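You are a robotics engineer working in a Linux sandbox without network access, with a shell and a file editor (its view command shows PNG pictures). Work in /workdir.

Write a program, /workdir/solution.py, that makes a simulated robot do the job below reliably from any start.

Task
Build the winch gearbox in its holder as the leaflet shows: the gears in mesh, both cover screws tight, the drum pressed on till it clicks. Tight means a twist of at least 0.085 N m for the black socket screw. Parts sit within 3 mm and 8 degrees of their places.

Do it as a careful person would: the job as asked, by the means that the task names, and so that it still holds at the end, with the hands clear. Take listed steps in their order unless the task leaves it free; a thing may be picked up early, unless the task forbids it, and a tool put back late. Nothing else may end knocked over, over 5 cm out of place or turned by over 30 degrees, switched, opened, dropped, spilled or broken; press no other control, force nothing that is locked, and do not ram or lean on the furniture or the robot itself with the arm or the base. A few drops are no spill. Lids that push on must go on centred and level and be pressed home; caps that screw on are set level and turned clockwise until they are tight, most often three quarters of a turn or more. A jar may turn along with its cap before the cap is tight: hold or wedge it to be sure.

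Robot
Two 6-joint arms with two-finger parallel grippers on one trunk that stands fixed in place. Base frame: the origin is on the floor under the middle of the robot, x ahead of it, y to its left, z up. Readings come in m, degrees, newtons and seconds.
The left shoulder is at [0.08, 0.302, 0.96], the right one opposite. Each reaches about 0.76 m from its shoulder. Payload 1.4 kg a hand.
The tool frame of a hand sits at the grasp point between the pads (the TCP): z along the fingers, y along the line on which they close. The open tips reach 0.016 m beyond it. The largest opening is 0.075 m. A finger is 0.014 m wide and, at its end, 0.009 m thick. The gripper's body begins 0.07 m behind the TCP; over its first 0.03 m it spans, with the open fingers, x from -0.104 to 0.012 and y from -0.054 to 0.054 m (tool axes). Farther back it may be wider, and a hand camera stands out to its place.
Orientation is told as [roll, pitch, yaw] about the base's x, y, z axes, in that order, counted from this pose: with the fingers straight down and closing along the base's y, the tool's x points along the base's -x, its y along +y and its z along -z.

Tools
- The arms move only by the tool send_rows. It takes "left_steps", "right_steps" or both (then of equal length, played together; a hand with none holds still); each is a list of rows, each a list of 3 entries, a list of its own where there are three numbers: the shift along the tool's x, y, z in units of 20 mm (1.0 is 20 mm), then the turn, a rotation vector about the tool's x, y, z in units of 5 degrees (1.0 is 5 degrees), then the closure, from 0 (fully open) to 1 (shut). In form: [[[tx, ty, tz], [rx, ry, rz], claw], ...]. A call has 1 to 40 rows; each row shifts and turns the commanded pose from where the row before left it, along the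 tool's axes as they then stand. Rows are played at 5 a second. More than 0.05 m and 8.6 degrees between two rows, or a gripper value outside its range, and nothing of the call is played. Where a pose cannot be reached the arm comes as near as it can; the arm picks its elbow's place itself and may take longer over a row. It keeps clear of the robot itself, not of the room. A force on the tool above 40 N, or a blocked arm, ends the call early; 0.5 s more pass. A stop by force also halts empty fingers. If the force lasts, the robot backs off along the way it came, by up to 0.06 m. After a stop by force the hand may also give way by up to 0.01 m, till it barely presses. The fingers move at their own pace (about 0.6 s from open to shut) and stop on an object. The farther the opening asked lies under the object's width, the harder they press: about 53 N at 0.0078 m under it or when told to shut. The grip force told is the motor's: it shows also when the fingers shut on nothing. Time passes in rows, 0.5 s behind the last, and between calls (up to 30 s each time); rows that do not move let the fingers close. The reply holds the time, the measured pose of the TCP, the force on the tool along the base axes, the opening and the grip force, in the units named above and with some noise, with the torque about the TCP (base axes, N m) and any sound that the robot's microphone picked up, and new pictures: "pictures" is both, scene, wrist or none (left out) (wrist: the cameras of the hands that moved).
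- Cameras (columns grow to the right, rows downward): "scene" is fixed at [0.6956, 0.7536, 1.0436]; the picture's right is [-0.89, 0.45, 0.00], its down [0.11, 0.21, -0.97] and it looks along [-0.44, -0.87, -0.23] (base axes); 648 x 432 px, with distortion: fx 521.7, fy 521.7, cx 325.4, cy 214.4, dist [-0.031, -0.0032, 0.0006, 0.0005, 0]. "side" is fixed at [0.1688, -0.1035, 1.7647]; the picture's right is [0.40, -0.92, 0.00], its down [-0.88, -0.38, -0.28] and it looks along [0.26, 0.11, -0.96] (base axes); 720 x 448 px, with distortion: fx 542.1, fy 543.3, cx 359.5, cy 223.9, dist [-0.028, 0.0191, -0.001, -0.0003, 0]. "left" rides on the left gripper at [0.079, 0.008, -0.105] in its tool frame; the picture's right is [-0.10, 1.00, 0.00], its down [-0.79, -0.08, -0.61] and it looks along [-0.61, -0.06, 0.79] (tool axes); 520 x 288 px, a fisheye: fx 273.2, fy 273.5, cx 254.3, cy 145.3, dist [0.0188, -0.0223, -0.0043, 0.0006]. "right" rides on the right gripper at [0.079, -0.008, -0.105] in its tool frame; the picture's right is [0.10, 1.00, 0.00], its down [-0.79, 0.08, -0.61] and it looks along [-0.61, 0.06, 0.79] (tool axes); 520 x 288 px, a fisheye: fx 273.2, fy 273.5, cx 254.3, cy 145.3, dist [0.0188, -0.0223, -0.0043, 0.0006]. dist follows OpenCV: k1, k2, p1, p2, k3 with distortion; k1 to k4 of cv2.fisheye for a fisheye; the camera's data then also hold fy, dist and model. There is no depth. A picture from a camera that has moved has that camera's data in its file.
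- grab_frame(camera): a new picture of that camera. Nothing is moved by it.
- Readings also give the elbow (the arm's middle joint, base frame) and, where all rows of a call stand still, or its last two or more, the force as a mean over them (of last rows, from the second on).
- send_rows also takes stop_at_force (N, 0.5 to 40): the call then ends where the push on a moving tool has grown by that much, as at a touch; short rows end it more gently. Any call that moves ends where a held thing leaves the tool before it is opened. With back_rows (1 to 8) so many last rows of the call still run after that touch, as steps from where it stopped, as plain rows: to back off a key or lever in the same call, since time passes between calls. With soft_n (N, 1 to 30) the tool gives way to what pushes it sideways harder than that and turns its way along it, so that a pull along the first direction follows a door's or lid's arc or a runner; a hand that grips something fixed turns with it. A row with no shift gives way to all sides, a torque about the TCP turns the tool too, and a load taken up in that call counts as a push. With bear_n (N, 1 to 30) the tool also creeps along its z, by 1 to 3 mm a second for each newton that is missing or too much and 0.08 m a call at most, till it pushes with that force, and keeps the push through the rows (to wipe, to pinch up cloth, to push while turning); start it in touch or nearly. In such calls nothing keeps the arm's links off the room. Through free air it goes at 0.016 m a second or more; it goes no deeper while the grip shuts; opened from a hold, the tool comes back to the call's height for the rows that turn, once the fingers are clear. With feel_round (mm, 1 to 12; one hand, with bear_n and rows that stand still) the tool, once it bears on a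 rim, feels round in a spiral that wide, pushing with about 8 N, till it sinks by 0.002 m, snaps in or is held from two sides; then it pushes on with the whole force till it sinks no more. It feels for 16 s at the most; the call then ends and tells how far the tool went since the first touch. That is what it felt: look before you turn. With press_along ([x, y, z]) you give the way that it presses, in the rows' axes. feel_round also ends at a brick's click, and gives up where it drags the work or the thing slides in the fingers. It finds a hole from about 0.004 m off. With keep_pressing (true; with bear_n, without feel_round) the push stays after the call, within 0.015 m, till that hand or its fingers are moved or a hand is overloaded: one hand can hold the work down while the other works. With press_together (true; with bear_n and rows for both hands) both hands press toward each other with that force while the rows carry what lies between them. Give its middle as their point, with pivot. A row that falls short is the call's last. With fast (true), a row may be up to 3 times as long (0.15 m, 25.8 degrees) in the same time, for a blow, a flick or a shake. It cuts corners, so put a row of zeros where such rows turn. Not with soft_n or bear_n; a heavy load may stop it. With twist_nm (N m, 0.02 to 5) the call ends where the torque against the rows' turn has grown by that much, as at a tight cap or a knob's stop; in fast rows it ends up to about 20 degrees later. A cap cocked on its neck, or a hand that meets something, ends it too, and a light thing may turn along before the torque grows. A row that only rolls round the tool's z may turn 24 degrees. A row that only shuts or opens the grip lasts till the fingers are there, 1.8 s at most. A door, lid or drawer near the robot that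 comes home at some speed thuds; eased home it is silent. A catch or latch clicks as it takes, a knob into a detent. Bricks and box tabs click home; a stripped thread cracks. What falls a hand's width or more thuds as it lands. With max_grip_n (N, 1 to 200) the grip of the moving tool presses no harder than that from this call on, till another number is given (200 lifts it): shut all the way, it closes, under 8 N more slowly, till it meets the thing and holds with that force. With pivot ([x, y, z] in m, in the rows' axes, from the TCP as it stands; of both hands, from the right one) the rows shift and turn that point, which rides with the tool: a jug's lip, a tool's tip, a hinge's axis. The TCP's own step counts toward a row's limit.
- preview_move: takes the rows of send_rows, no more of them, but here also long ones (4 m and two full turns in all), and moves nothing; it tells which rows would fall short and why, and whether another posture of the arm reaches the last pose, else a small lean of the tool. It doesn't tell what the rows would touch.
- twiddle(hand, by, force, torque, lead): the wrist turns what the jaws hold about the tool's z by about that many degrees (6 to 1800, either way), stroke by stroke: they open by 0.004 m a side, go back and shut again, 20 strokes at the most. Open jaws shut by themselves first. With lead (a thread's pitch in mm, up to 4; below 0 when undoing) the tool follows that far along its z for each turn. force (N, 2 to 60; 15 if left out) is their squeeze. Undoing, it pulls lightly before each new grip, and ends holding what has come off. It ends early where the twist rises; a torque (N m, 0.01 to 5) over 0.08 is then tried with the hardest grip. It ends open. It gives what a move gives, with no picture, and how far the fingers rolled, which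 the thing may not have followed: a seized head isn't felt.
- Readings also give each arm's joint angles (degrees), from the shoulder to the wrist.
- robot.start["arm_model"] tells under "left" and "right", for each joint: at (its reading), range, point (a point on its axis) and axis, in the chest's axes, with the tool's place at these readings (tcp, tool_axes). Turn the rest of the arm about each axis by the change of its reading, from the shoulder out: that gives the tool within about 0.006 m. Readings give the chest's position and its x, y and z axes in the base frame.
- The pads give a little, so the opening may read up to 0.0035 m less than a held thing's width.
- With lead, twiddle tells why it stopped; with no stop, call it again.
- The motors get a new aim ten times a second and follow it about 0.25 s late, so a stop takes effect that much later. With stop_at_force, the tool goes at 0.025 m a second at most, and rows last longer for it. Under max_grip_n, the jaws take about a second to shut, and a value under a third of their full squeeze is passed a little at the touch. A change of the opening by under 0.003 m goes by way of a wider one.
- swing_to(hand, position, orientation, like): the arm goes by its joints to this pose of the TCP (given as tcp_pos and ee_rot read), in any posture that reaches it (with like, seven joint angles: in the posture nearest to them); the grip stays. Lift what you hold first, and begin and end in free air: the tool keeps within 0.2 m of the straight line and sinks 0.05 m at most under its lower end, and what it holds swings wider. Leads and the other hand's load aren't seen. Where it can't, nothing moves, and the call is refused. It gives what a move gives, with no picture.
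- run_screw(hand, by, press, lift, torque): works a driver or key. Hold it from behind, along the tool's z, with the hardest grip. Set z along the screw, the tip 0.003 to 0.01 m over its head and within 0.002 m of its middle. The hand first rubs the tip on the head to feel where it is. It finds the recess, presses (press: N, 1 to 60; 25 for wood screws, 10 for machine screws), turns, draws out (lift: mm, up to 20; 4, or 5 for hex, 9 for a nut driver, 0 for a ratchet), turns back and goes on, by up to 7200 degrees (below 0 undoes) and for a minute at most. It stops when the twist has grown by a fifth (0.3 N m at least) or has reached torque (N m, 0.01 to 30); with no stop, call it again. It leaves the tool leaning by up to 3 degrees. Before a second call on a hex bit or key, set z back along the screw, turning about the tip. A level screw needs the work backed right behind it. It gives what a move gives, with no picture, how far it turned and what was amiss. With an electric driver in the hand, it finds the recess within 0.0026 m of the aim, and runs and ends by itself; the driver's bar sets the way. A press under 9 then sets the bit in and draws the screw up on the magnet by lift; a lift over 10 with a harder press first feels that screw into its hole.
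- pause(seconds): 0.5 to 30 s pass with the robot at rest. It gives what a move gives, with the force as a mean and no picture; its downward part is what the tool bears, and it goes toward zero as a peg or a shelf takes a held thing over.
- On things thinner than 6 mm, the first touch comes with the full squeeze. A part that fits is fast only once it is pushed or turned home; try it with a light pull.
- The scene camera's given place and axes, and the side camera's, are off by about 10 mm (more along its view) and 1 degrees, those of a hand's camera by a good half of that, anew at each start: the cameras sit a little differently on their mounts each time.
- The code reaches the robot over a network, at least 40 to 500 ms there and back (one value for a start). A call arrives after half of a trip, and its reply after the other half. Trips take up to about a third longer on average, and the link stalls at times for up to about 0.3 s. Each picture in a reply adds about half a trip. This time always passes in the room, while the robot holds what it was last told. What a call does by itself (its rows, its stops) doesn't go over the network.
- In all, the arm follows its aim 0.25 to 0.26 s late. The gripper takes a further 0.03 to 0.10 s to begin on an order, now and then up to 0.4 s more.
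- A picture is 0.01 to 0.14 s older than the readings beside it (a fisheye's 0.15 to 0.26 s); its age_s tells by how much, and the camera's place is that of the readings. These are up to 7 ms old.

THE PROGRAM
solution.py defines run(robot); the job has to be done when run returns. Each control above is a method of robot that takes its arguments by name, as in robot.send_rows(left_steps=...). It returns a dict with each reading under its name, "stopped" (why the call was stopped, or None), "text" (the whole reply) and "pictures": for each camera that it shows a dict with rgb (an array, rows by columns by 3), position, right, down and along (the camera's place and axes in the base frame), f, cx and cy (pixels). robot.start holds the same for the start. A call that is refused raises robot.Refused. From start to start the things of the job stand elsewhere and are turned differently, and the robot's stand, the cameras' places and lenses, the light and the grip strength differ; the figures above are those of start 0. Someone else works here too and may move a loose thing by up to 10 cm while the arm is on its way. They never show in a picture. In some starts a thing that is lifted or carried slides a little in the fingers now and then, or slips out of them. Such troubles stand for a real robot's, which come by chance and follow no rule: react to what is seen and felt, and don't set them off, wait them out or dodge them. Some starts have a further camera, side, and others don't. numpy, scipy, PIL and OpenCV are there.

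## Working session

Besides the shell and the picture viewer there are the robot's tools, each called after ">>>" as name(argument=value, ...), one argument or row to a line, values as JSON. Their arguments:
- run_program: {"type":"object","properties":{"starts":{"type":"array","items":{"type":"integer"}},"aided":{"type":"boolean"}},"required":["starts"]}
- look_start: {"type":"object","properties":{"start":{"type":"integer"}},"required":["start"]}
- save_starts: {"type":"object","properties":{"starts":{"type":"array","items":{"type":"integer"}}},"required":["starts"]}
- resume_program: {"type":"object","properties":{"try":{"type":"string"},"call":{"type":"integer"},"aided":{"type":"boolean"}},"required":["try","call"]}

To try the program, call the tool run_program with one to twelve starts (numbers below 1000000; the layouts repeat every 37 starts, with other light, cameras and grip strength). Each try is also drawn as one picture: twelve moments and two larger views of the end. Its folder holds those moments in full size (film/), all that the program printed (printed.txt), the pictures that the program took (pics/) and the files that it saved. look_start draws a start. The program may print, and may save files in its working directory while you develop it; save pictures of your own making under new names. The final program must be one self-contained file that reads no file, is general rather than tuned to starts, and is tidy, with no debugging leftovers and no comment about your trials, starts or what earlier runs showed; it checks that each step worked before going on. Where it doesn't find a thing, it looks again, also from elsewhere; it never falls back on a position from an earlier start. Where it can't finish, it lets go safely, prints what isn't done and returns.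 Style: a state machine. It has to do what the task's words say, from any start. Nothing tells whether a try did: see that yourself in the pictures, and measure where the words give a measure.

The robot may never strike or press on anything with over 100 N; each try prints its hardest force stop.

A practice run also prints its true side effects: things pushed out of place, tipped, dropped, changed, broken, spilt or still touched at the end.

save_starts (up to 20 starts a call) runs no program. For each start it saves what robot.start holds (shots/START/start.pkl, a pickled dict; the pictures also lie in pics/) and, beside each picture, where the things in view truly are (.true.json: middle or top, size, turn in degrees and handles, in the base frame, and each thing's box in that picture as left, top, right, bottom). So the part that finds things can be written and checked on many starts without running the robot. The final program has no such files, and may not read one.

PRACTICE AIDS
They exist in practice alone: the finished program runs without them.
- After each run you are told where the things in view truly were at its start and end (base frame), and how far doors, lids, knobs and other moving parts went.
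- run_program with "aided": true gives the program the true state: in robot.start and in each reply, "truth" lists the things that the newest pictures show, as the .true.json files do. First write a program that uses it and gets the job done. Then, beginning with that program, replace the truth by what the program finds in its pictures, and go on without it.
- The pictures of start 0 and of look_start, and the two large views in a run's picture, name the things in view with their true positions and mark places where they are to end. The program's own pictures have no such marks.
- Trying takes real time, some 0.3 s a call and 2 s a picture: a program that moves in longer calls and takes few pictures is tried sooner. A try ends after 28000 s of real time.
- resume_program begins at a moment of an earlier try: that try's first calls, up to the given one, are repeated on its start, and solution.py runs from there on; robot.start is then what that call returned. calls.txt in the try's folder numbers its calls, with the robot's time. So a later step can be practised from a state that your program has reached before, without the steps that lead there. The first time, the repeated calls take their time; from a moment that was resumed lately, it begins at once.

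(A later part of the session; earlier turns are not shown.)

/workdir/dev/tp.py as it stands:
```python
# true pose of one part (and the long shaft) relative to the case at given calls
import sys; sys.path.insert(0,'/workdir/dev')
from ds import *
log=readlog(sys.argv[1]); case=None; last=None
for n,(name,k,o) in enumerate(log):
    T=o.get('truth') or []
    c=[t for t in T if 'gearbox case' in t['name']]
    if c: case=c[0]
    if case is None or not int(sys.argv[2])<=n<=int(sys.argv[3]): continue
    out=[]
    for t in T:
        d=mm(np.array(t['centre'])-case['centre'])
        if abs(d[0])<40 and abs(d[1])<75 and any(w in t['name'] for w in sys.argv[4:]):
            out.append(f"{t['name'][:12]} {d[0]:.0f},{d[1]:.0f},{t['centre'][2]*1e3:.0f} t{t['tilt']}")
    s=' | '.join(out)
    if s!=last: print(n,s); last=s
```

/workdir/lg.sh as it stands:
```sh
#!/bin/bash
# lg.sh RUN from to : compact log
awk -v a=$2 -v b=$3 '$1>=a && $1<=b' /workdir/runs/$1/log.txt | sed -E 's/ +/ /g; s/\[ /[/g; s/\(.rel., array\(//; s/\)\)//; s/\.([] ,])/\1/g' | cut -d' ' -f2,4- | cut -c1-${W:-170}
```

>>> run_program(
  starts=[15,25,27,65,72,38,54,58],
  aided=true,
)

```text
start 15: the program ran to its end; ended at 1035 s after 415 calls; force stops 0; side effects: none; picture: runs/038_start15/film.png
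truly, at the start (base frame, m): bronze bush middle [0.473, 0.132, 0.747], turned 97.0 degrees; short steel shaft middle [0.542, 0.111, 0.769], turned -91.0 degrees; bronze bush middle [0.628, -0.039, 0.747], turned -106.0 degrees; short steel shaft middle [0.541, 0.077, 0.769], turned -91.0 degrees; bronze bush middle [0.332, 0.215, 0.747], turned 115.0 degrees; long steel shaft middle [0.541, 0.043, 0.777], turned -91.0 degrees; black spacer middle [0.418, 0.095, 0.744], turned -87.0 degrees; orange double gear middle [0.416, -0.292, 0.749], turned -76.0 degrees; white pinion middle [0.342, 0.077, 0.749], turned 13.0 degrees; blue output gear middle [0.297, -0.037, 0.744], turned -53.0 degrees; clear gearbox cover middle [0.524, -0.212, 0.753], turned -96.0 degrees; black socket screw middle [0.626, 0.024, 0.748], turned -44.0 degrees; black socket screw middle [0.42, -0.237, 0.748], turned -78.0 degrees; red winch drum middle [0.313, -0.173, 0.751], turned 149.0 degrees; purple gearbox case middle [0.38, -0.05, 0.763], turned -90.0 degrees; red-handled hex key middle [0.54, -0.059, 0.789], turned -91.0 degrees
truly, at the end (base frame, m): bronze bush middle [0.38, -0.071, 0.755], turned 107.0 degrees; short steel shaft middle [0.381, -0.011, 0.77], turned -60.0 degrees; bronze bush middle [0.38, -0.041, 0.755], turned -114.0 degrees; short steel shaft middle [0.38, -0.041, 0.769], turned -127.0 degrees; long steel shaft middle [0.38, -0.071, 0.777], turned -111.0 degrees; black spacer middle [0.38, -0.071, 0.766], turned -148.0 degrees; orange double gear middle [0.38, -0.041, 0.771], turned 21.0 degrees; white pinion middle [0.38, -0.011, 0.771], turned 86.0 degrees; blue output gear middle [0.38, -0.071, 0.775], turned -67.0 degrees; clear gearbox cover middle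 [0.381, -0.049, 0.785], turned -91.0 degrees; black socket screw middle [0.38, -0.108, 0.786], turned 110.0 degrees; black socket screw middle [0.38, 0.008, 0.786], turned 119.0 degrees; red winch drum middle [0.38, -0.071, 0.803], turned 149.0 degrees; teal mailer right inner wall middle [0.388, 0.484, 0.741], turned to -0.0 degrees (shut 90.0, open 0.0); teal mailer right wall top middle [0.388, 0.513, 0.741], turned to -0.0 degrees (shut 90.0, open 0.0); teal mailer right outer wall middle [0.388, 0.542, 0.741], turned to -0.0 degrees (shut 90.0, open 0.0)
truly, parts that move: teal mailer right front ear turns from 90 (shut) to 0 (open) degrees: -0 at the start, -0 to -0 on the way, -0 at the end; teal mailer right inner wall turns from 90 (shut) to 0 (open) degrees: -0 at the start, -0 to -0 on the way, -0 at the end; teal mailer right wall top turns from 90 (shut) to 0 (open) degrees: -0 at the start, -0 to -0 on the way, -0 at the end; teal mailer right outer wall turns from 90 (shut) to 0 (open) degrees: -0 at the start, -0 to -0 on the way, -0 at the end

start 25: the program ran to its end; ended at 1527 s after 520 calls; force stops 1, the hardest at 40 N; side effects: none; picture: runs/038_start25/film.png
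truly, at the start (base frame, m): bronze bush middle [0.551, 0.215, 0.747], turned -138.0 degrees; short steel shaft middle [0.679, 0.27, 0.769], turned -86.0 degrees; bronze bush middle [0.557, 0.083, 0.747], turned 79.0 degrees; short steel shaft middle [0.682, 0.236, 0.769], turned -86.0 degrees; bronze bush middle [0.463, 0.219, 0.747], turned -108.0 degrees; long steel shaft middle [0.684, 0.202, 0.777], turned -86.0 degrees; black spacer middle [0.418, 0.417, 0.744], turned -70.0 degrees; orange double gear middle [0.397, 0.062, 0.749], turned -144.0 degrees; white pinion middle [0.653, 0.362, 0.749], turned 106.0 degrees; blue output gear middle [0.442, -0.103, 0.744], turned -1.0 degrees; clear gearbox cover middle [0.626, -0.081, 0.753], turned -97.0 degrees; black socket screw middle [0.568, -0.029, 0.748], turned -70.0 degrees; black socket screw middle [0.376, 0.25, 0.748], turned -22.0 degrees; red winch drum middle [0.403, 0.133, 0.751], turned 144.0 degrees; purple gearbox case middle [0.48, 0.1, 0.763], turned -90.0 degrees; address label middle [0.596, 0.49, 0.815], turned -90.0 degrees
truly, at the end (base frame, m): bronze bush middle [0.481, 0.079, 0.755], turned -73.0 degrees; short steel shaft middle [0.481, 0.109, 0.769], turned -79.0 degrees; bronze bush middle [0.481, 0.109, 0.755], turned 23.0 degrees; short steel shaft middle [0.481, 0.139, 0.769], turned -39.0 degrees; bronze bush middle [0.481, 0.139, 0.755], turned 158.0 degrees; long steel shaft middle [0.481, 0.079, 0.777], turned -97.0 degrees; black spacer middle [0.481, 0.079, 0.766], turned -65.0 degrees; orange double gear middle [0.481, 0.109, 0.771], turned 167.0 degrees; white pinion middle [0.481, 0.14, 0.771], turned -29.0 degrees; blue output gear middle [0.481, 0.079, 0.775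], turned -8.0 degrees; clear gearbox cover middle [0.481, 0.101, 0.785], turned -90.0 degrees; black socket screw middle [0.48, 0.042, 0.786], turned 105.0 degrees; black socket screw middle [0.48, 0.158, 0.786], turned 127.0 degrees; red winch drum middle [0.481, 0.079, 0.803], turned -145.0 degrees; teal mailer right front ear middle [0.411, 0.7, 0.741], turned to -0.0 degrees (shut 90.0, open 0.0); teal mailer right inner wall middle [0.488, 0.634, 0.741], turned to -0.0 degrees (shut 90.0, open 0.0)
truly, parts that move: teal mailer right front ear turns from 90 (shut) to 0 (open) degrees: -0 at the start, -0 to -0 on the way, -0 at the end; teal mailer right inner wall turns from 90 (shut) to 0 (open) degrees: -0 at the start, -0 to -0 on the way, -0 at the end
approach: the short shaft is not where it was
approach: the cover is not where it was
run_down: the fingers stand 16 mm apart on the screw
run_down: the fingers stand 0 mm apart on the screw
run_down: the part has slipped out of the fingers

start 27: the program ran to its end; ended at 1687 s after 586 calls; force stops 0; side effects: none; picture: runs/038_start27/film.png
truly, at the start (base frame, m): bronze bush middle [0.444, 0.143, 0.747], turned 107.0 degrees; short steel shaft middle [0.524, 0.06, 0.769], turned -92.0 degrees; bronze bush middle [0.259, 0.015, 0.747], turned -42.0 degrees; short steel shaft middle [0.523, 0.026, 0.769], turned -92.0 degrees; bronze bush middle [0.529, 0.128, 0.747], turned -138.0 degrees; long steel shaft middle [0.522, -0.008, 0.777], turned -92.0 degrees; black spacer middle [0.239, -0.192, 0.744], turned -135.0 degrees; orange double gear middle [0.348, 0.058, 0.749], turned -124.0 degrees; white pinion middle [0.599, -0.013, 0.749], turned -79.0 degrees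; blue output gear middle [0.378, -0.251, 0.744], turned 121.0 degrees; clear gearbox cover middle [0.536, -0.222, 0.753], turned -88.0 degrees; black socket screw middle [0.508, -0.162, 0.764], turned -51.0 degrees; black socket screw middle [0.306, -0.246, 0.748], turned 162.0 degrees; red winch drum middle [0.407, -0.118, 0.751], turned -130.0 degrees; teal mailer right inner wall middle [0.338, 0.434, 0.741], turned to -0.0 degrees (shut 90.0, open 0.0); teal mailer right wall top middle [0.338, 0.463, 0.741], turned to -0.0 degrees (shut 90.0, open 0.0)
truly, at the end (base frame, m): bronze bush middle [0.33, -0.062, 0.755], turned 45.0 degrees; short steel shaft middle [0.33, -0.091, 0.769], turned -128.0 degrees; bronze bush middle [0.329, -0.122, 0.755], turned 7.0 degrees; short steel shaft middle [0.33, -0.062, 0.769], turned -65.0 degrees; bronze bush middle [0.33, -0.091, 0.755], turned -174.0 degrees; long steel shaft middle [0.33, -0.121, 0.777], turned -93.0 degrees; orange double gear middle [0.331, -0.091, 0.771], turned -50.0 degrees; white pinion middle [0.33, -0.062, 0.771], turned -64.0 degrees; blue output gear middle [0.33, -0.122, 0.775], turned -178.0 degrees; clear gearbox cover middle [0.33, -0.099, 0.785], turned -90.0 degrees; black socket screw middle [0.45, -0.014, 0.744], turned 163.0 degrees; black socket screw middle [0.33, -0.042, 0.789], turned -162.0 degrees; red winch drum middle [0.407, -0.118, 0.751], turned -130.0 degrees; teal mailer right front ear middle [0.262, 0.499, 0.741], turned to -0.0 degrees (shut 90.0, open 0.0); teal mailer right inner wall middle [0.338, 0.434, 0.741], turned to -0.0 degrees (shut 90.0, open 0.0); teal mailer right wall top middle [0.338, 0.463, 0.741], turned to -0.0 degrees (shut 90.0, open 0.0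)
truly, parts that move: teal mailer right inner wall turns from 90 (shut) to 0 (open) degrees: -0 at the start, -0 to -0 on the way, -0 at the end; teal mailer right wall top turns from 90 (shut) to 0 (open) degrees: -0 at the start, -0 to -0 on the way, -0 at the end; teal mailer right front ear turns from 90 (shut) to 0 (open) degrees: -0 at the start, -0 to -0 on the way, -0 at the end
approach: the bush is not where it was
examine: the screw is not where it was
carry: the part has slipped out of the fingers
not done: fit the screw
not done: start the screw
not done: tighten the screw
not done: tighten the screw
not done: fit the drum

start 65: the program ran to its end; ended at 920 s after 299 calls; force stops 0; side effects: none; picture: runs/038_start65/film.png
truly, at the start (base frame, m): bronze bush middle [0.292, 0.314, 0.747], turned 100.0 degrees; short steel shaft middle [0.412, 0.325, 0.769], turned -91.0 degrees; bronze bush middle [0.478, 0.398, 0.747], turned -45.0 degrees; short steel shaft middle [0.412, 0.291, 0.769], turned -91.0 degrees; bronze bush middle [0.519, 0.182, 0.747], turned -142.0 degrees; long steel shaft middle [0.411, 0.257, 0.777], turned -91.0 degrees; black spacer middle [0.352, 0.106, 0.744], turned -109.0 degrees; orange double gear middle [0.183, 0.144, 0.749], turned -86.0 degrees; white pinion middle [0.231, -0.104, 0.749], turned -11.0 degrees; blue output gear middle [0.516, 0.014, 0.744], turned -87.0 degrees; clear gearbox cover middle [0.427, -0.053, 0.753], turned -82.0 degrees; black socket screw middle [0.534, 0.244, 0.748], turned 172.0 degrees; black socket screw middle [0.501, -0.034, 0.748], turned -123.0 degrees; red winch drum middle [0.311, -0.053, 0.751], turned 97.0 degrees; red-handled hex key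 middle [0.408, 0.155, 0.789], turned -91.0 degrees; drilled parts block middle [0.41, 0.241, 0.752], turned -91.0 degrees
truly, at the end (base frame, m): bronze bush middle [0.279, 0.138, 0.755], turned 16.0 degrees; short steel shaft middle [0.412, 0.325, 0.769], turned -91.0 degrees; bronze bush middle [0.478, 0.398, 0.747], turned -45.0 degrees; short steel shaft middle [0.412, 0.291, 0.769], turned -91.0 degrees; bronze bush middle [0.279, 0.078, 0.755], turned -98.0 degrees; long steel shaft middle [0.411, 0.257, 0.777], turned -91.0 degrees; black spacer middle [0.352, 0.106, 0.744], turned -109.0 degrees; orange double gear middle [0.183, 0.144, 0.749], turned -86.0 degrees; white pinion middle [0.231, -0.104, 0.749], turned -11.0 degrees; blue output gear middle [0.516, 0.014, 0.744], turned -87.0 degrees; clear gearbox cover middle [0.427, -0.053, 0.753], turned -82.0 degrees; black socket screw middle [0.534, 0.244, 0.748], turned 172.0 degrees; black socket screw middle [0.501, -0.034, 0.748], turned -123.0 degrees; red winch drum middle [0.311, -0.053, 0.751], turned 97.0 degrees; address label middle [0.396, 0.49, 0.815], turned -90.0 degrees; label feeder middle [0.441, 0.49, 0.777], turned -90.0 degrees
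choose: no way was found to take the bush
choose: no way was found to take the bush
choose: no way was found to take the bush
choose: no way was found to take the bush
choose: no way was found to take the bush
choose: no way was found to take the bush
choose: no way was found to take the bush
choose: no way was found to take the bush
not done: fit the bush
not done: fit the short shaft
not done: fit the short shaft
not done: fit the long shaft
not done: fit the spacer
not done: fit the orange gear
not done: fit the pinion
not done: fit the blue gear
not done: fit the cover
not done: fit the screw
not done: fit the screw
not done: start the screw
not done: tighten the screw
not done: tighten the screw
not done: fit the drum

start 72: the program ran to its end; ended at 559 s after 250 calls; force stops 0; side effects: none; picture: runs/038_start72/film.png
truly, at the start (base frame, m): bronze bush middle [0.206, -0.049, 0.747], turned -13.0 degrees; short steel shaft middle [0.415, 0.329, 0.769], turned -107.0 degrees; bronze bush middle [0.245, 0.376, 0.747], turned 95.0 degrees; short steel shaft middle [0.406, 0.296, 0.769], turned -107.0 degrees; bronze bush middle [0.285, 0.186, 0.747], turned -143.0 degrees; long steel shaft middle [0.396, 0.264, 0.777], turned -107.0 degrees; black spacer middle [0.485, 0.31, 0.744], turned 163.0 degrees; orange double gear middle [0.399, 0.004, 0.749], turned 35.0 degrees; white pinion middle [0.272, 0.227, 0.749], turned -1.0 degrees; blue output gear middle [0.204, -0.124, 0.744], turned 156.0 degrees; clear gearbox cover middle [0.343, -0.154, 0.753], turned -92.0 degrees; black socket screw middle [0.216, -0.033, 0.748], turned 66.0 degrees; black socket screw middle [0.261, -0.131, 0.748], turned -53.0 degrees; red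 winch drum middle [0.184, 0.139, 0.751], turned 67.0 degrees; red-handled hex key middle [0.366, 0.166, 0.789], turned -107.0 degrees; drilled parts block middle [0.391, 0.248, 0.752], turned -107.0 degrees
truly, at the end (base frame, m): bronze bush middle [0.206, -0.049, 0.747], turned -13.0 degrees; bronze bush middle [0.28, 0.088, 0.76], turned -33.0 degrees; bronze bush middle [0.285, 0.186, 0.747], turned -143.0 degrees; long steel shaft middle [0.396, 0.264, 0.777], turned -107.0 degrees; black spacer middle [0.485, 0.31, 0.744], turned 163.0 degrees; orange double gear middle [0.399, 0.004, 0.749], turned 35.0 degrees; white pinion middle [0.272, 0.227, 0.749], turned -1.0 degrees; blue output gear middle [0.204, -0.124, 0.744], turned 156.0 degrees; clear gearbox cover middle [0.343, -0.154, 0.753], turned -92.0 degrees; black socket screw middle [0.216, -0.033, 0.748], turned 66.0 degrees; black socket screw middle [0.261, -0.131, 0.748], turned -53.0 degrees; red winch drum middle [0.184, 0.139, 0.751], turned 67.0 degrees; address label middle [0.396, 0.44, 0.815], turned -90.0 degrees; label feeder middle [0.441, 0.44, 0.777], turned -90.0 degrees; teal mailer right inner wall middle [0.288, 0.584, 0.741], turned to -0.0 degrees (shut 90.0, open 0.0); teal mailer right wall top middle [0.288, 0.613, 0.741], turned to -0.0 degrees (shut 90.0, open 0.0)
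truly, parts that move: teal mailer right inner wall turns from 90 (shut) to 0 (open) degrees: -0 at the start, -0 to -0 on the way, -0 at the end; teal mailer right wall top turns from 90 (shut) to 0 (open) degrees: -0 at the start, -0 to -0 on the way, -0 at the end
take_again: the bush does not go down to its seat
not done: fit the bush
not done: fit the bush
not done: fit the bush
not done: fit the short shaft
not done: fit the short shaft
not done: fit the long shaft
not done: fit the spacer
not done: fit the orange gear
not done: fit the pinion
not done: fit the blue gear
not done: fit the cover
not done: fit the screw
not done: fit the screw
not done: start the screw
not done: tighten the screw
not done: tighten the screw
not done: fit the drum

start 38: the program ran to its end; ended at 1495 s after 655 calls; force stops 0; side effects: none; picture: runs/038_start38/film.png
truly, at the start (base frame, m): bronze bush middle [0.287, -0.135, 0.747], turned -57.0 degrees; short steel shaft middle [0.54, 0.189, 0.769], turned -90.0 degrees; bronze bush middle [0.381, 0.19, 0.747], turned 170.0 degrees; short steel shaft middle [0.54, 0.155, 0.769], turned -90.0 degrees; bronze bush middle [0.574, -0.118, 0.747], turned 43.0 degrees; long steel shaft middle [0.54, 0.121, 0.777], turned -90.0 degrees; black spacer middle [0.304, 0.257, 0.744], turned 159.0 degrees; orange double gear middle [0.297, 0.024, 0.749], turned 142.0 degrees; white pinion middle [0.354, 0.15, 0.749], turned 91.0 degrees; blue output gear middle [0.31, -0.262, 0.744], turned -60.0 degrees; clear gearbox cover middle [0.474, -0.16, 0.753], turned -124.0 degrees; black socket screw middle [0.579, 0.088, 0.748], turned -12.0 degrees; black socket screw middle [0.266, -0.09, 0.748], turned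 55.0 degrees; red winch drum middle [0.468, 0.006, 0.751], turned 171.0 degrees; purple gearbox case middle [0.38, 0.0, 0.763], turned -90.0 degrees; red-handled hex key middle [0.54, 0.019, 0.789], turned -90.0 degrees
truly, at the end (base frame, m): bronze bush middle [0.379, -0.023, 0.758], turned -24.0 degrees; short steel shaft middle [0.381, 0.037, 0.769], turned -92.0 degrees; bronze bush middle [0.381, 0.037, 0.755], turned 108.0 degrees; short steel shaft middle [0.377, 0.008, 0.77], turned 170.0 degrees; bronze bush middle [0.38, 0.008, 0.756], turned -132.0 degrees; long steel shaft middle [0.371, -0.023, 0.777], turned -120.0 degrees; black spacer middle [0.375, -0.023, 0.769], turned -177.0 degrees; orange double gear middle [0.377, 0.008, 0.773], turned -148.0 degrees; white pinion middle [0.381, 0.038, 0.771], turned 28.0 degrees; blue output gear middle [0.371, -0.023, 0.777], turned -67.0 degrees; clear gearbox cover middle [0.348, -0.018, 0.775], turned -14.0 degrees; black socket screw middle [0.579, 0.088, 0.748], turned -12.0 degrees; black socket screw middle [0.38, 0.058, 0.789], turned 56.0 degrees; red winch drum middle [0.468, 0.006, 0.751], turned 171.0 degrees; purple gearbox case middle [0.38, 0.0, 0.763], turned -90.0 degrees; red-handled hex key middle [0.54, 0.019, 0.789], turned -90.0 degrees
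truly, parts that move: teal mailer right inner wall turns from 90 (shut) to 0 (open) degrees: -0 at the start, -0 to -0 on the way, -0 at the end; teal mailer right front ear turns from 90 (shut) to 0 (open) degrees: -0 at the start, -0 to -0 on the way, -0 at the end
approach: the bush is not where it was
thread: the bush does not go in
grip: the fingers stand 5 mm apart on the bush
grip: the fingers stand 0 mm apart on the bush
grip: the fingers stand 13 mm apart on the bush
grip: the fingers stand 0 mm apart on the bush
carry: the part has slipped out of the fingers
take_again: the fingers stand 28 mm apart on the cover
Traceback (most recent call last):
  File "solution.py", line 2580, in run
    dev_main(REC)
    ~~~~~~~~^^^^^
  File "solution.py", line 2647, in dev_main
    JOB.run()
    ~~~~~~~^^
  File "solution.py", line 1912, in run
    state = state()
  File "solution.py", line 2674, in _d
    L('## BROKEN', t['name'], mm(d), t['tilt']); raise ValueError('broken')
                                                 ^^^^^^^^^^^^^^^^^^^^^^^^^^
ValueError: broken

start 54: the program ran to its end; ended at 244 s after 100 calls; force stops 0; side effects: none; picture: runs/038_start54/film.png
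truly, at the start (base frame, m): bronze bush middle [0.42, 0.159, 0.747], turned -144.0 degrees; short steel shaft middle [0.552, 0.06, 0.769], turned -78.0 degrees; bronze bush middle [0.538, -0.171, 0.747], turned -137.0 degrees; short steel shaft middle [0.559, 0.027, 0.769], turned -78.0 degrees; bronze bush middle [0.459, -0.206, 0.747], turned -23.0 degrees; long steel shaft middle [0.566, -0.006, 0.777], turned -78.0 degrees; black spacer middle [0.57, 0.135, 0.744], turned -50.0 degrees; orange double gear middle [0.328, -0.013, 0.749], turned -40.0 degrees; white pinion middle [0.492, -0.051, 0.749], turned -167.0 degrees; blue output gear middle [0.66, -0.27, 0.744], turned 149.0 degrees; clear gearbox cover middle [0.556, -0.279, 0.753], turned -119.0 degrees; black socket screw middle [0.337, 0.049, 0.748], turned -50.0 degrees; black socket screw middle [0.438, -0.001, 0.748], turned -123.0 degrees; red winch drum middle [0.675, -0.002, 0.751], turned -27.0 degrees; purple gearbox case middle [0.43, -0.1, 0.763], turned -90.0 degrees; red-handled hex key middle [0.588, -0.106, 0.789], turned -78.0 degrees
truly, at the end (base frame, m): bronze bush middle [0.431, -0.062, 0.755], turned 147.0 degrees; short steel shaft middle [0.552, 0.06, 0.769], turned -78.0 degrees; bronze bush middle [0.538, -0.171, 0.747], turned -137.0 degrees; short steel shaft middle [0.559, 0.027, 0.769], turned -78.0 degrees; bronze bush middle [0.427, -0.12, 0.762], turned 69.0 degrees; long steel shaft middle [0.566, -0.006, 0.777], turned -78.0 degrees; black spacer middle [0.57, 0.135, 0.744], turned -50.0 degrees; orange double gear middle [0.328, -0.013, 0.749], turned -40.0 degrees; white pinion middle [0.492, -0.051, 0.749], turned -167.0 degrees; blue output gear middle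 [0.66, -0.27, 0.744], turned 149.0 degrees; clear gearbox cover middle [0.556, -0.279, 0.753], turned -119.0 degrees; black socket screw middle [0.337, 0.049, 0.748], turned -50.0 degrees; black socket screw middle [0.438, -0.001, 0.748], turned -123.0 degrees; red winch drum middle [0.675, -0.002, 0.751], turned -27.0 degrees; teal mailer right front ear middle [0.362, 0.499, 0.741], turned to -0.0 degrees (shut 90.0, open 0.0); teal mailer right inner wall middle [0.438, 0.434, 0.741], turned to -0.0 degrees (shut 90.0, open 0.0)
truly, parts that move: teal mailer right front ear turns from 90 (shut) to 0 (open) degrees: -0 at the start, -0 to -0 on the way, -0 at the end; teal mailer right inner wall turns from 90 (shut) to 0 (open) degrees: -0 at the start, -0 to -0 on the way, -0 at the end; teal mailer right wall top turns from 90 (shut) to 0 (open) degrees: -0 at the start, -0 to -0 on the way, -0 at the end; teal mailer right outer wall turns from 90 (shut) to 0 (open) degrees: -0 at the start, -0 to -0 on the way, -0 at the end
carry: the fingers stand 0 mm apart on the bush
take_again: the fingers stand 5 mm apart on the bush
take_again: the fingers stand 5 mm apart on the bush
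take_again: the fingers stand 11 mm apart on the bush
take_again: the bush does not go down to its seat
not done: fit the bush
not done: fit the bush
not done: fit the short shaft
not done: fit the short shaft
not done: fit the long shaft
not done: fit the spacer
not done: fit the orange gear
not done: fit the pinion
not done: fit the blue gear
not done: fit the cover
not done: fit the screw
not done: fit the screw
not done: start the screw
not done: tighten the screw
not done: tighten the screw
not done: fit the drum

start 58: the program ran to its end; ended at 1389 s after 511 calls; force stops 0; side effects: none; picture: runs/038_start58/film.png
truly, at the start (base frame, m): bronze bush middle [0.614, 0.003, 0.747], turned 139.0 degrees; short steel shaft middle [0.543, 0.182, 0.769], turned -91.0 degrees; bronze bush middle [0.312, 0.215, 0.747], turned 10.0 degrees; short steel shaft middle [0.542, 0.148, 0.769], turned -91.0 degrees; bronze bush middle [0.617, 0.175, 0.747], turned -64.0 degrees; long steel shaft middle [0.541, 0.114, 0.777], turned -91.0 degrees; black spacer middle [0.387, 0.143, 0.744], turned -80.0 degrees; orange double gear middle [0.31, 0.125, 0.749], turned -103.0 degrees; white pinion middle [0.378, 0.32, 0.749], turned 11.0 degrees; blue output gear middle [0.439, -0.184, 0.744], turned 41.0 degrees; clear gearbox cover middle [0.555, -0.129, 0.753], turned -110.0 degrees; black socket screw middle [0.298, -0.042, 0.748], turned 124.0 degrees; black socket screw middle [0.591, 0.228, 0.748], turned 126.0 degrees; red winch drum middle [0.331, -0.195, 0.751], turned 169.0 degrees; purple gearbox case middle [0.38, 0.0, 0.763], turned -90.0 degrees; red-handled hex key middle [0.539, 0.012, 0.789], turned -91.0 degrees
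truly, at the end (base frame, m): bronze bush middle [0.38, 0.008, 0.755], turned 124.0 degrees; short steel shaft middle [0.381, 0.038, 0.769], turned 124.0 degrees; bronze bush middle [0.381, 0.038, 0.755], turned -51.0 degrees; short steel shaft middle [0.38, 0.008, 0.769], turned -130.0 degrees; bronze bush middle [0.379, -0.022, 0.755], turned -68.0 degrees; long steel shaft middle [0.379, -0.022, 0.777], turned -125.0 degrees; orange double gear middle [0.381, 0.008, 0.771], turned -152.0 degrees; white pinion middle [0.381, 0.038, 0.771], turned -51.0 degrees; blue output gear middle [0.38, -0.022, 0.775], turned 107.0 degrees; clear gearbox cover middle [0.38, 0.0, 0.785], turned -91.0 degrees; black socket screw middle [0.38, 0.058, 0.786], turned -99.0 degrees; black socket screw middle [0.38, -0.058, 0.786], turned -119.0 degrees; red winch drum middle [0.379, -0.022, 0.803], turned -179.0 degrees; teal mailer right inner wall middle [0.388, 0.534, 0.741], turned to -0.0 degrees (shut 90.0, open 0.0); teal mailer right front ear middle [0.312, 0.599, 0.741], turned to -0.0 degrees (shut 90.0, open 0.0); teal mailer right wall top middle [0.388, 0.563, 0.741], turned to -0.0 degrees (shut 90.0, open 0.0)
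truly, parts that move: teal mailer right inner wall turns from 90 (shut) to 0 (open) degrees: -0 at the start, -0 to -0 on the way, -0 at the end; teal mailer right front ear turns from 90 (shut) to 0 (open) degrees: -0 at the start, -0 to -0 on the way, -0 at the end; teal mailer right wall top turns from 90 (shut) to 0 (open) degrees: -0 at the start, -0 to -0 on the way, -0 at the end
thread: the pinion does not go in
```

```bash
cd /workdir; (for r in 72 54; do python3 dev/replay.py 038_start$r; done > /tmp/rp1.txt 2>&1 &) ; (for r in 38 27 25 58; do python3 dev/replay.py 038_start$r; done > /tmp/rp2.txt 2>&1 &); W=200 ./lg.sh 038_start72 35 100 | grep -v "^[0-9]* likeness"
```

```text
35 case [280.2 60.2 740 ] -0.02 block [391.1 258.6 740 ] cover [343 -144 750] long shaft [396 275 748] short shaft [416 340 748] short shaft [406 307 748] blue gear [206 -115 740] pinion [273 239 740]
35 == choose bush
35 plan bush [245.6 385.7 740 ] left (48, 0, 0) 31.00 goal [280.3 98.2 748 ] -84 step 7.94 tilt 0
35 == approach bush
36 go_toward move 24 [238.7 -429.6 950.2] F [-0 0 1] w 74.80 
38 go_toward move 15 [247 387.6 780.1] F [0 -1 2] w 30.60 
39 look approach [0.4 -1.3 0.2] 
39 see_thing [245.1 385.6 740 ] d [0 0 0 -0.5 -0.1 -0 ] share 0.57 ([0.245, 0.376, 0.747], 0, 95.0)
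39 == grip bush
40 descend move 3 [246.5 386.1 771.4] F [0 -1 2] w 30.60 
41 look grip [-0.2 0 -0.3] 
41 see_thing [245.2 385.4 740 ] d [0 0 0 0.1 -0.1 -0 ] share 0.54 ([0.245, 0.376, 0.747], 0, 95.0)
42 descend move 3 [246.6 385.8 764.2] F [-0 1 1] w 30.60 
43 close_on set_opening 2 [246.1 386.2 763.4] F [-0 -1 2] w 15.50 
44 look close_on [-0.3 -0.1 0.3] 
44 close_on [245.3 385.2 740 ] d [0.1 -0 0 0 -0.2 -0 ] share 0.45 ([0.245, 0.376, 0.747], 0, 95.0)
44 == carry bush
46 go_toward move 42 [0.2, 0.6, 31 ] F [0 -0 1] w 15.50 
47 look carry [-1.1 1.3 -1.6] 
47 see_case [280.1 60.1 740 ] d [-0 0 -0.1 -0.1 -0.1 0 ] share 0.71 
47 == thread bush
48 hover move 8 [-0.5, 1.2, 19.5] F [-4 3 1] w 15.50 
49 look thread [0.5 0.3 -0 ] [0.2 1.5 19.5]
50 thread sink touch 12 [0.6, 0.8, 15.6] F [0 -1 1] w 15.50 STOP 
51 twist_in wiggle 8 [0.3, 2 , 14.5] F [-2 -0 14] w 15.50 
52 twist_in wiggle 8 [1 , -1.2, 10.8] F [-2 0 10] w 15.50 
53 twist_in sink touch 6 [1.1, -1.4, 11.2] F [1 -2 4] w 15.50 STOP 
54 twist_in sink touch 7 [1 , -1.3, 11 ] F [-0 -1 3] w 15.50 STOP 
55 hover move 10 [-0.6, -0.3, 19.6] F [0 1 2] w 15.50 
56 look thread [-0 0.3 0.2] [-0.6 0.2 19.7]
57 thread sink touch 12 [-0.4, 0.2, 14.7] F [1 -1 2] w 15.50 STOP 
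58 twist_in wiggle 8 [1.3, -0.9, 12.9] F [-2 -1 13] w 15.50 
59 twist_in wiggle 8 [0.9, -0.6, 10.8] F [-1 -0 6] w 15.50 
60 twist_in sink touch 6 [1 , -0.5, 10.9] F [-1 -1 4] w 15.50 STOP 
61 twist_in sink touch 6 [1 , -0.7, 10.8] F [2 -2 3] w 15.50 STOP 
62 hover move 11 [-0.4, 0.1, 20.4] F [-1 -1 2] w 15.50 
63 look thread [0 -0.2 -0 ] [-0.5 -0.1 20.4]
64 thread sink touch 13 [-0.6, 0.1, 14.9] F [2 -2 2] w 15.50 STOP 
65 twist_in wiggle 8 [1 , -0.6, 12.1] F [-2 1 7] w 15.50 
66 twist_in sink touch 7 [1.1, -1.7, 12 ] F [2 -3 1] w 15.50 STOP 
67 twist_in sink touch 7 [1 , -1.5, 11.8] F [0 -1 2] w 15.50 STOP 
68 hover move 10 [-0.5, 0.6, 20.6] F [0 -0 2] w 15.50 
69 look thread [-0.1 -0.2 -0 ] [-0.8 0.5 20.6]
70 thread sink touch 13 [-0 , 0.4, 13.9] F [-0 0 2] w 15.50 STOP 
71 thread sink touch 8 [-0.2, -0.1, 13.8] F [1 -3 3] w 15.50 STOP 
72 twist_in wiggle 8 [0.7, -1.6, 11.1] F [2 -3 8] w 15.50 
73 twist_in sink touch 7 [1 , -1.6, 11.3] F [0 -3 5] w 15.50 STOP 
74 twist_in sink touch 7 [0.6, -2 , 11.3] F [3 -3 4] w 15.50 STOP 
75 hover move 10 [-0.1, -0.2, 19.9] F [-1 2 1] w 15.50 
76 look thread [0.2 0.5 -0 ] [0.1 0.3 19.9]
77 thread sink touch 12 [-0.4, 1 , 14 ] F [0 -2 2] w 15.50 STOP 
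78 thread sink touch 8 [0.1, 1 , 13.7] F [0 -0 3] w 15.50 STOP 
79 twist_in wiggle 8 [1.2, -1 , 11.9] F [-1 -0 8] w 15.50 
80 twist_in sink touch 7 [1.1, -1.1, 11.3] F [1 -3 4] w 15.50 STOP 
81 twist_in sink touch 7 [1.1, -1.1, 11.3] F [0 -3 4] w 15.50 STOP 
82 hover move 11 [-0.9, -0.9, 19.6] F [1 -0 2] w 15.50 
83 look thread [0 -0.6 0 ] [-1 -1.4 19.6]
84 thread sink touch 12 [0.3, -1.4, 13.1] F [2 -2 3] w 15.50 STOP 
85 thread sink touch 8 [0.4, -1.5, 12.7] F [-2 2 2] w 15.50 STOP 
86 twist_in wiggle 8 [0.4, -1.7, 10.6] F [-2 1 10] w 15.50 
87 twist_in sink touch 6 [0.6, -1.9, 11.3] F [2 -2 3] w 15.50 STOP 
88 twist_in sink touch 7 [0.4, -2.1, 11.2] F [-0 1 3] w 15.50 STOP 
89 hover move 10 [-0.9, 0 , 20.3] F [2 -1 -0] w 15.50 
90 look thread [0.1 0.2 -0.1] [-0.9 0.4 20.1]
91 thread sink touch 13 [-0.1, 0.1, 13.5] F [2 -1 3] w 15.50 STOP 
92 thread sink touch 8 [0.3, 0.2, 13.2] F [1 -2 3] w 15.50 STOP 
93 twist_in wiggle 8 [0.6, -1.5, 10.4] F [-1 -2 11] w 15.50 
94 twist_in sink touch 6 [0.6, -1.4, 10.5] F [1 -3 6] w 15.50 STOP 
94 == seat bush
95 let_go set_opening 2 [0.3, -2 , 10.9] F [-0 0 0] w 24.10 
95 == inspect bush
96 rise shift 8 [280.1 96.5 802.6] F [2 -2 -3] w 24.10 
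97 look inspect [-0 0 -0.3] 
97 see_case [280.3 60.6 740 ] d [-0 -0 0.2 0.1 0.5 0 ] share 0.73 
97 inspect [280.1 97.7 748.6] d [0.4 0.1 0 -0 -0.4 0.6] share 0.20 ([0.28, 0.088, 0.759], 24, -37.0)
97 == feel bush
98 rise shift 1 [280.1 96.4 802.5] F [1 -1 -1] w 24.10 
99 feel_over set_opening 2 [280.5 96.6 803.5] F [0 -0 -1] w 0.00 
100 go_toward move 9 [279.9 98.7 789.8] F [0 1 1] w 0.00 
```

```bash
cd /workdir && python3 dev/tp.py 038_start72 44 250 bush | cut -c1-120 | head -60; W=170 ./lg.sh 038_start72 100 135 | grep -v "^[0-9]* likeness"
```

```text
44 
45 bronze bush -2,37,785 t1
46 bronze bush -1,40,775 t1
48 bronze bush 0,39,765 t0
50 bronze bush 1,39,762 t0
51 bronze bush 0,39,761 t1
52 bronze bush 1,37,758 t20
53 bronze bush 1,37,758 t19
55 bronze bush -1,39,767 t19
57 bronze bush 0,39,761 t19
58 bronze bush 1,37,761 t19
59 bronze bush 1,37,758 t19
60 bronze bush 1,37,758 t18
62 bronze bush -1,39,767 t18
64 bronze bush -1,39,762 t18
65 bronze bush 1,37,759 t18
66 bronze bush 1,37,759 t23
68 bronze bush -1,39,768 t23
70 bronze bush 0,39,761 t23
72 bronze bush 1,37,759 t23
73 bronze bush 1,37,759 t24
75 bronze bush 0,39,767 t24
77 bronze bush 0,39,761 t25
79 bronze bush 1,37,760 t24
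80 bronze bush 1,37,759 t24
82 bronze bush -1,37,767 t24
84 bronze bush 0,37,760 t24
85 bronze bush 0,37,760 t26
86 bronze bush 0,36,759 t26
87 bronze bush 0,37,759 t25
89 bronze bush -1,39,768 t25
91 bronze bush 0,39,761 t25
93 bronze bush 0,36,759 t28
94 bronze bush 0,37,759 t25
95 bronze bush 0,37,759 t24
101 bronze bush 0,37,759 t23
102 bronze bush 0,37,759 t24
105 bronze bush 0,36,759 t24
106 bronze bush 0,37,759 t24
109 bronze bush 0,38,761 t24
110 bronze bush 0,37,759 t24
112 bronze bush 0,37,761 t24
113 bronze bush 0,37,759 t24
114 bronze bush 0,37,759 t25
115 bronze bush 0,37,762 t24
116 bronze bush 0,37,759 t25
117 bronze bush 0,37,759 t24
122 bronze bush 0,37,759 t23
123 bronze bush 0,37,759 t24
130 bronze bush 0,37,762 t24
131 bronze bush 0,37,759 t24
133 bronze bush 1,37,762 t24
134 bronze bush 0,37,760 t26
135 bronze bush 0,37,760 t30
136 bronze bush -1,38,762 t30
137 bronze bush 0,37,759 t30
138 bronze bush 0,36,759 t30
147 bronze bush 0,36,761 t30
149 bronze bush 0,36,759 t30
150 bronze bush 0,36,760 t30
100 go_toward move 9 [279.9 98.7 789.8] F [0 1 1] w 0.00 
101 feel_over touch 13 [278.9 98.3 783.7] F [1 -2 2] w 0.00 STOP 
102 rise shift 2 [279.7 98.2 787.8] F [0 -0 -2] w 0.00 
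102 == take_again bush
103 take_again set_opening 2 [279.7 98.1 787.7] F [0 -0 -1] w 24.30 
104 descend move 4 [279.8 97.9 778.9] F [0 -0 1] w 24.30 
105 close_on set_opening 2 [279.8 97.9 778.9] F [-0 0 2] w 15.40 
106 look close_on [0.3 0.4 0.3] 
106 close_on [279.7 100.3 754.4] d [-0.1 -0 0 -0.3 1.7 -0 ] share 0.19 ([0.28, 0.088, 0.759], 24, -37.0)
106 == seat bush
107 seat sink touch 9 [0.3, 0.5, 14.3] F [1 -0 3] w 15.40 STOP 
108 seat sink touch 9 [0.1, 0.1, 14.2] F [-1 1 4] w 15.40 STOP 
109 hop move 3 [-0.7, -0.1, 17.5] F [1 0 -2] w 15.40 
110 seat sink touch 11 [-0.1, -0.4, 14.3] F [-0 0 2] w 15.40 STOP 
111 seat sink touch 9 [0.4, 0.1, 14.2] F [2 -3 4] w 15.40 STOP 
112 hop move 3 [0.7, 0.3, 16.9] F [0 -1 -2] w 15.40 
113 seat sink touch 10 [0.8, 0.1, 14.4] F [1 -2 2] w 15.40 STOP 
114 seat sink touch 9 [0.7, 0 , 14.3] F [1 -3 3] w 15.40 STOP 
115 hop move 3 [0.2, -0.3, 18.2] F [-1 1 -0] w 15.40 
116 seat sink touch 11 [0.4, 0.1, 14.3] F [-0 -0 3] w 15.40 STOP 
117 seat sink touch 9 [0.6, 0.4, 14.3] F [-0 -1 2] w 15.40 STOP 
118 let_go set_opening 2 [0 , 0.3, 13.8] F [-2 1 1] w 24.20 
118 == feel bush
119 rise shift 3 [280.1 98 786.2] F [0 -0 -1] w 24.20 
120 feel_over set_opening 2 [279.7 98.4 787.5] F [1 -2 -2] w 0.10 
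121 go_toward move 11 [280.1 97.2 789.1] F [0 -1 1] w 0.10 
122 feel_over touch 13 [280.2 98.7 783.9] F [1 -2 2] w 0.10 STOP 
123 rise shift 2 [279.7 98.4 788.8] F [1 -1 -2] w 0.10 
123 == take_again bush
124 take_again set_opening 2 [280.2 97.3 789.3] F [-1 1 -1] w 24.20 
125 descend move 4 [280.2 96.9 779 ] F [1 -1 -1] w 24.20 
126 close_on set_opening 2 [280.2 96.8 779.1] F [-1 1 0] w 15.30 
127 look close_on [0.4 0.5 -0.2] 
127 close_on [280 100.3 754.6] d [-0.1 -0 0 -0.4 1.7 -0 ] share 0.25 ([0.28, 0.087, 0.759], 24, -37.0)
127 == seat bush
128 seat sink touch 9 [0.5, 0.5, 14.2] F [2 -2 3] w 15.30 STOP 
129 seat sink touch 9 [-0.3, 0 , 14.1] F [-3 2 4] w 15.30 STOP 
130 hop move 3 [0.7, 0.3, 17.4] F [-2 1 -0] w 15.30 
131 seat sink touch 11 [0.7, 0.6, 14.1] F [1 -0 3] w 15.30 STOP 
132 seat sink touch 9 [0.7, 0.8, 14 ] F [-2 1 3] w 15.30 STOP 
133 hop move 3 [0.9, 0.3, 17.3] F [2 -2 -2] w 15.30 
134 seat sink touch 11 [0.9, 0.7, 15.4] F [-1 -0 -1] w 15.30 STOP 
135 seat sink touch 9 [1.1, 0.3, 14.5] F [-2 2 1] w 15.30 STOP 
```

```bash
cd /workdir && W=170 ./lg.sh 038_start54 56 100 | grep -v "^[0-9]* likeness"; python3 dev/tp.py 038_start54 56 100 bush | cut -c1-120
```

```text
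56 rise shift 8 [440.5 -59.9 804.2] F [-2 2 -2] w 24.30 
57 look inspect [0 0 -0.2] 
57 see_case [439.9 -99.5 740 ] d [0 0 -0.1 -0.3 0.4 -0 ] share 0.71 
57 inspect [440.1 -61.9 747.7] d [0.3 -0.1 0 -0.1 -0 -0.3] share 0.37 ([0.43, -0.061, 0.755], 0, 143.0)
57 == choose bush
57 plan bush [468.1 -206.3 740 ] right (0, 8, 0) 31.00 goal [439.8 -121.5 748 ] 72 step 10.20 tilt 8
57 == approach bush
58 go_toward move 28 [240.3 430.8 951.3] F [0 -0 2] w 24.30 
59 go_toward move 19 [466.8 -206.4 782.1] F [-0 -1 1] w 31.60 
60 look approach [-0.4 -1.1 1.6] 
60 see_thing [469 -205.6 740 ] d [0 0 0 0.9 0.7 -0 ] share 0.63 ([0.459, -0.206, 0.747], 0, -23.0)
60 == grip bush
61 descend move 4 [466.8 -205.2 770.6] F [-5 -2 1] w 31.60 
62 look grip [-0 -0 0.2] 
62 see_thing [468.9 -205.6 740 ] d [0 0 0 -0 0 0] share 0.57 ([0.459, -0.206, 0.747], 0, -23.0)
63 descend move 2 [468.7 -204.7 764.1] F [-4 -1 0] w 31.60 
64 close_on set_opening 2 [468.7 -204.6 764.1] F [-1 -1 1] w 15.50 
65 look close_on [-0.2 -0.4 -0 ] 
65 close_on [468.8 -204.9 740 ] d [-0 -0.1 0 -0 0.2 0 ] share 0.57 ([0.459, -0.205, 0.747], 0, -22.0)
65 == carry bush
66 go_toward move 29 [2.3, -1.1, 30.8] F [-2 -1 1] w 0.00 
66 !! TROUBLE the fingers stand 0 mm apart on the bush
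66 == recover bush
67 recover set_opening 2 [442.6 -122.8 794.7] F [-3 -2 1] w 31.30 
67 == feel bush
68 rise shift 1 [441.9 -122.8 794.5] F [2 0 0] w 31.30 
69 feel_over set_opening 2 [441.5 -123 794.5] F [3 1 -1] w 0.00 
70 go_toward move 7 [441 -121.8 791.5] F [1 -1 2] w 0.00 
71 feel_over touch 13 [439.9 -122.8 785.1] F [2 1 3] w 0.00 STOP 
72 rise shift 2 [440.5 -122.1 788 ] F [0 -0 -2] w 0.00 
72 == take_again bush
73 take_again set_opening 2 [440.8 -122.3 788.3] F [-0 -0 -1] w 24.10 
74 descend move 4 [443 -122.7 781 ] F [-2 -1 1] w 24.10 
75 close_on set_opening 2 [446.5 -120.9 784.3] F [0 1 7] w 5.00 
75 !! TROUBLE the fingers stand 5 mm apart on the bush
75 == recover bush
76 recover set_opening 2 [443.3 -121.4 781.7] F [0 -0 2] w 31.20 
76 == feel bush
77 rise shift 3 [441 -122.8 785.2] F [1 0 -2] w 31.20 
78 feel_over set_opening 2 [441.8 -121.6 787.2] F [-1 -1 -1] w 0.00 
79 go_toward move 7 [440 -122 790.4] F [-3 -2 2] w 0.00 
80 feel_over touch 13 [439.3 -121.8 786.3] F [-0 -0 3] w 0.00 STOP 
81 rise shift 2 [439.1 -121 789.3] F [-0 -0 -2] w 0.00 
81 == take_again bush
82 take_again set_opening 2 [439.1 -121.2 789.6] F [3 1 -2] w 24.00 
83 descend move 4 [438.4 -121 781.3] F [-1 0 1] w 24.00 
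84 close_on set_opening 2 [442.2 -120.8 782.7] F [1 0 4] w 5.30 
84 !! TROUBLE the fingers stand 5 mm apart on the bush
84 == recover bush
85 recover set_opening 2 [441.1 -121.2 781.1] F [-2 -1 2] w 31.20 
85 == feel bush
86 rise shift 3 [439.4 -121.9 786.9] F [3 1 -1] w 31.20 
87 feel_over set_opening 2 [438.4 -122.2 787.4] F [3 1 -1] w 0.20 
88 go_toward move 7 [439.9 -122.3 790.1] F [0 -0 2] w 0.20 
89 feel_over touch 13 [440.3 -122.7 785 ] F [0 0 1] w 0.20 STOP 
90 rise shift 2 [439.2 -122.5 788.5] F [-0 0 -1] w 0.20 
90 == take_again bush
91 take_again set_opening 2 [440.2 -122.3 789.4] F [1 0 -1] w 23.80 
92 descend move 3 [439 -121.7 781.7] F [-1 -1 2] w 23.80 
93 close_on set_opening 2 [438.2 -121.3 781.1] F [3 1 2] w 11.30 
93 !! TROUBLE the fingers stand 11 mm apart on the bush
93 == recover bush
94 recover set_opening 2 [438.6 -120.8 781 ] F [-2 -1 1] w 31.60 
94 == feel bush
95 rise shift 3 [439 -121 787.2] F [0 -0 -2] w 31.60 
96 feel_over set_opening 2 [439 -121.1 787.3] F [0 -0 -2] w 0.30 
97 go_toward move 7 [440.2 -122 790.5] F [-1 0 2] w 0.30 
98 feel_over touch 13 [440.6 -122 785 ] F [1 2 2] w 0.30 STOP 
99 rise shift 2 [440.2 -122.5 787.4] F [1 0 -1] w 0.30 
99 == take_again bush
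99 !! TROUBLE the bush does not go down to its seat
99 == finish bush
100 go_toward move 24 [238.3 -428.9 949.8] F [0 -1 1] w 0.30 
56 bronze bush 0,39,755 t0
66 bronze bush 0,39,755 t0 | bronze bush 3,-28,763 t0
71 bronze bush 0,39,755 t0 | bronze bush 3,-28,763 t2
72 bronze bush 0,39,755 t0 | bronze bush 3,-28,763 t0
74 bronze bush 0,39,755 t0 | bronze bush 6,-29,764 t52
75 bronze bush 1,38,755 t0 | bronze bush 2,-26,764 t83
76 bronze bush 1,38,755 t0 | bronze bush -1,-21,761 t57
80 bronze bush 1,38,755 t0 | bronze bush -1,-21,761 t56
84 bronze bush 1,38,755 t0 | bronze bush -2,-21,762 t89
85 bronze bush 1,38,755 t0 | bronze bush -4,-21,762 t89
89 bronze bush 1,38,755 t0 | bronze bush -4,-21,762 t90
90 bronze bush 1,38,755 t0 | bronze bush -4,-21,762 t89
93 bronze bush 1,38,755 t0 | bronze bush -2,-21,762 t87
94 bronze bush 1,38,755 t0 | bronze bush -3,-20,762 t88
98 bronze bush 1,38,755 t0 | bronze bush -3,-20,762 t90
```

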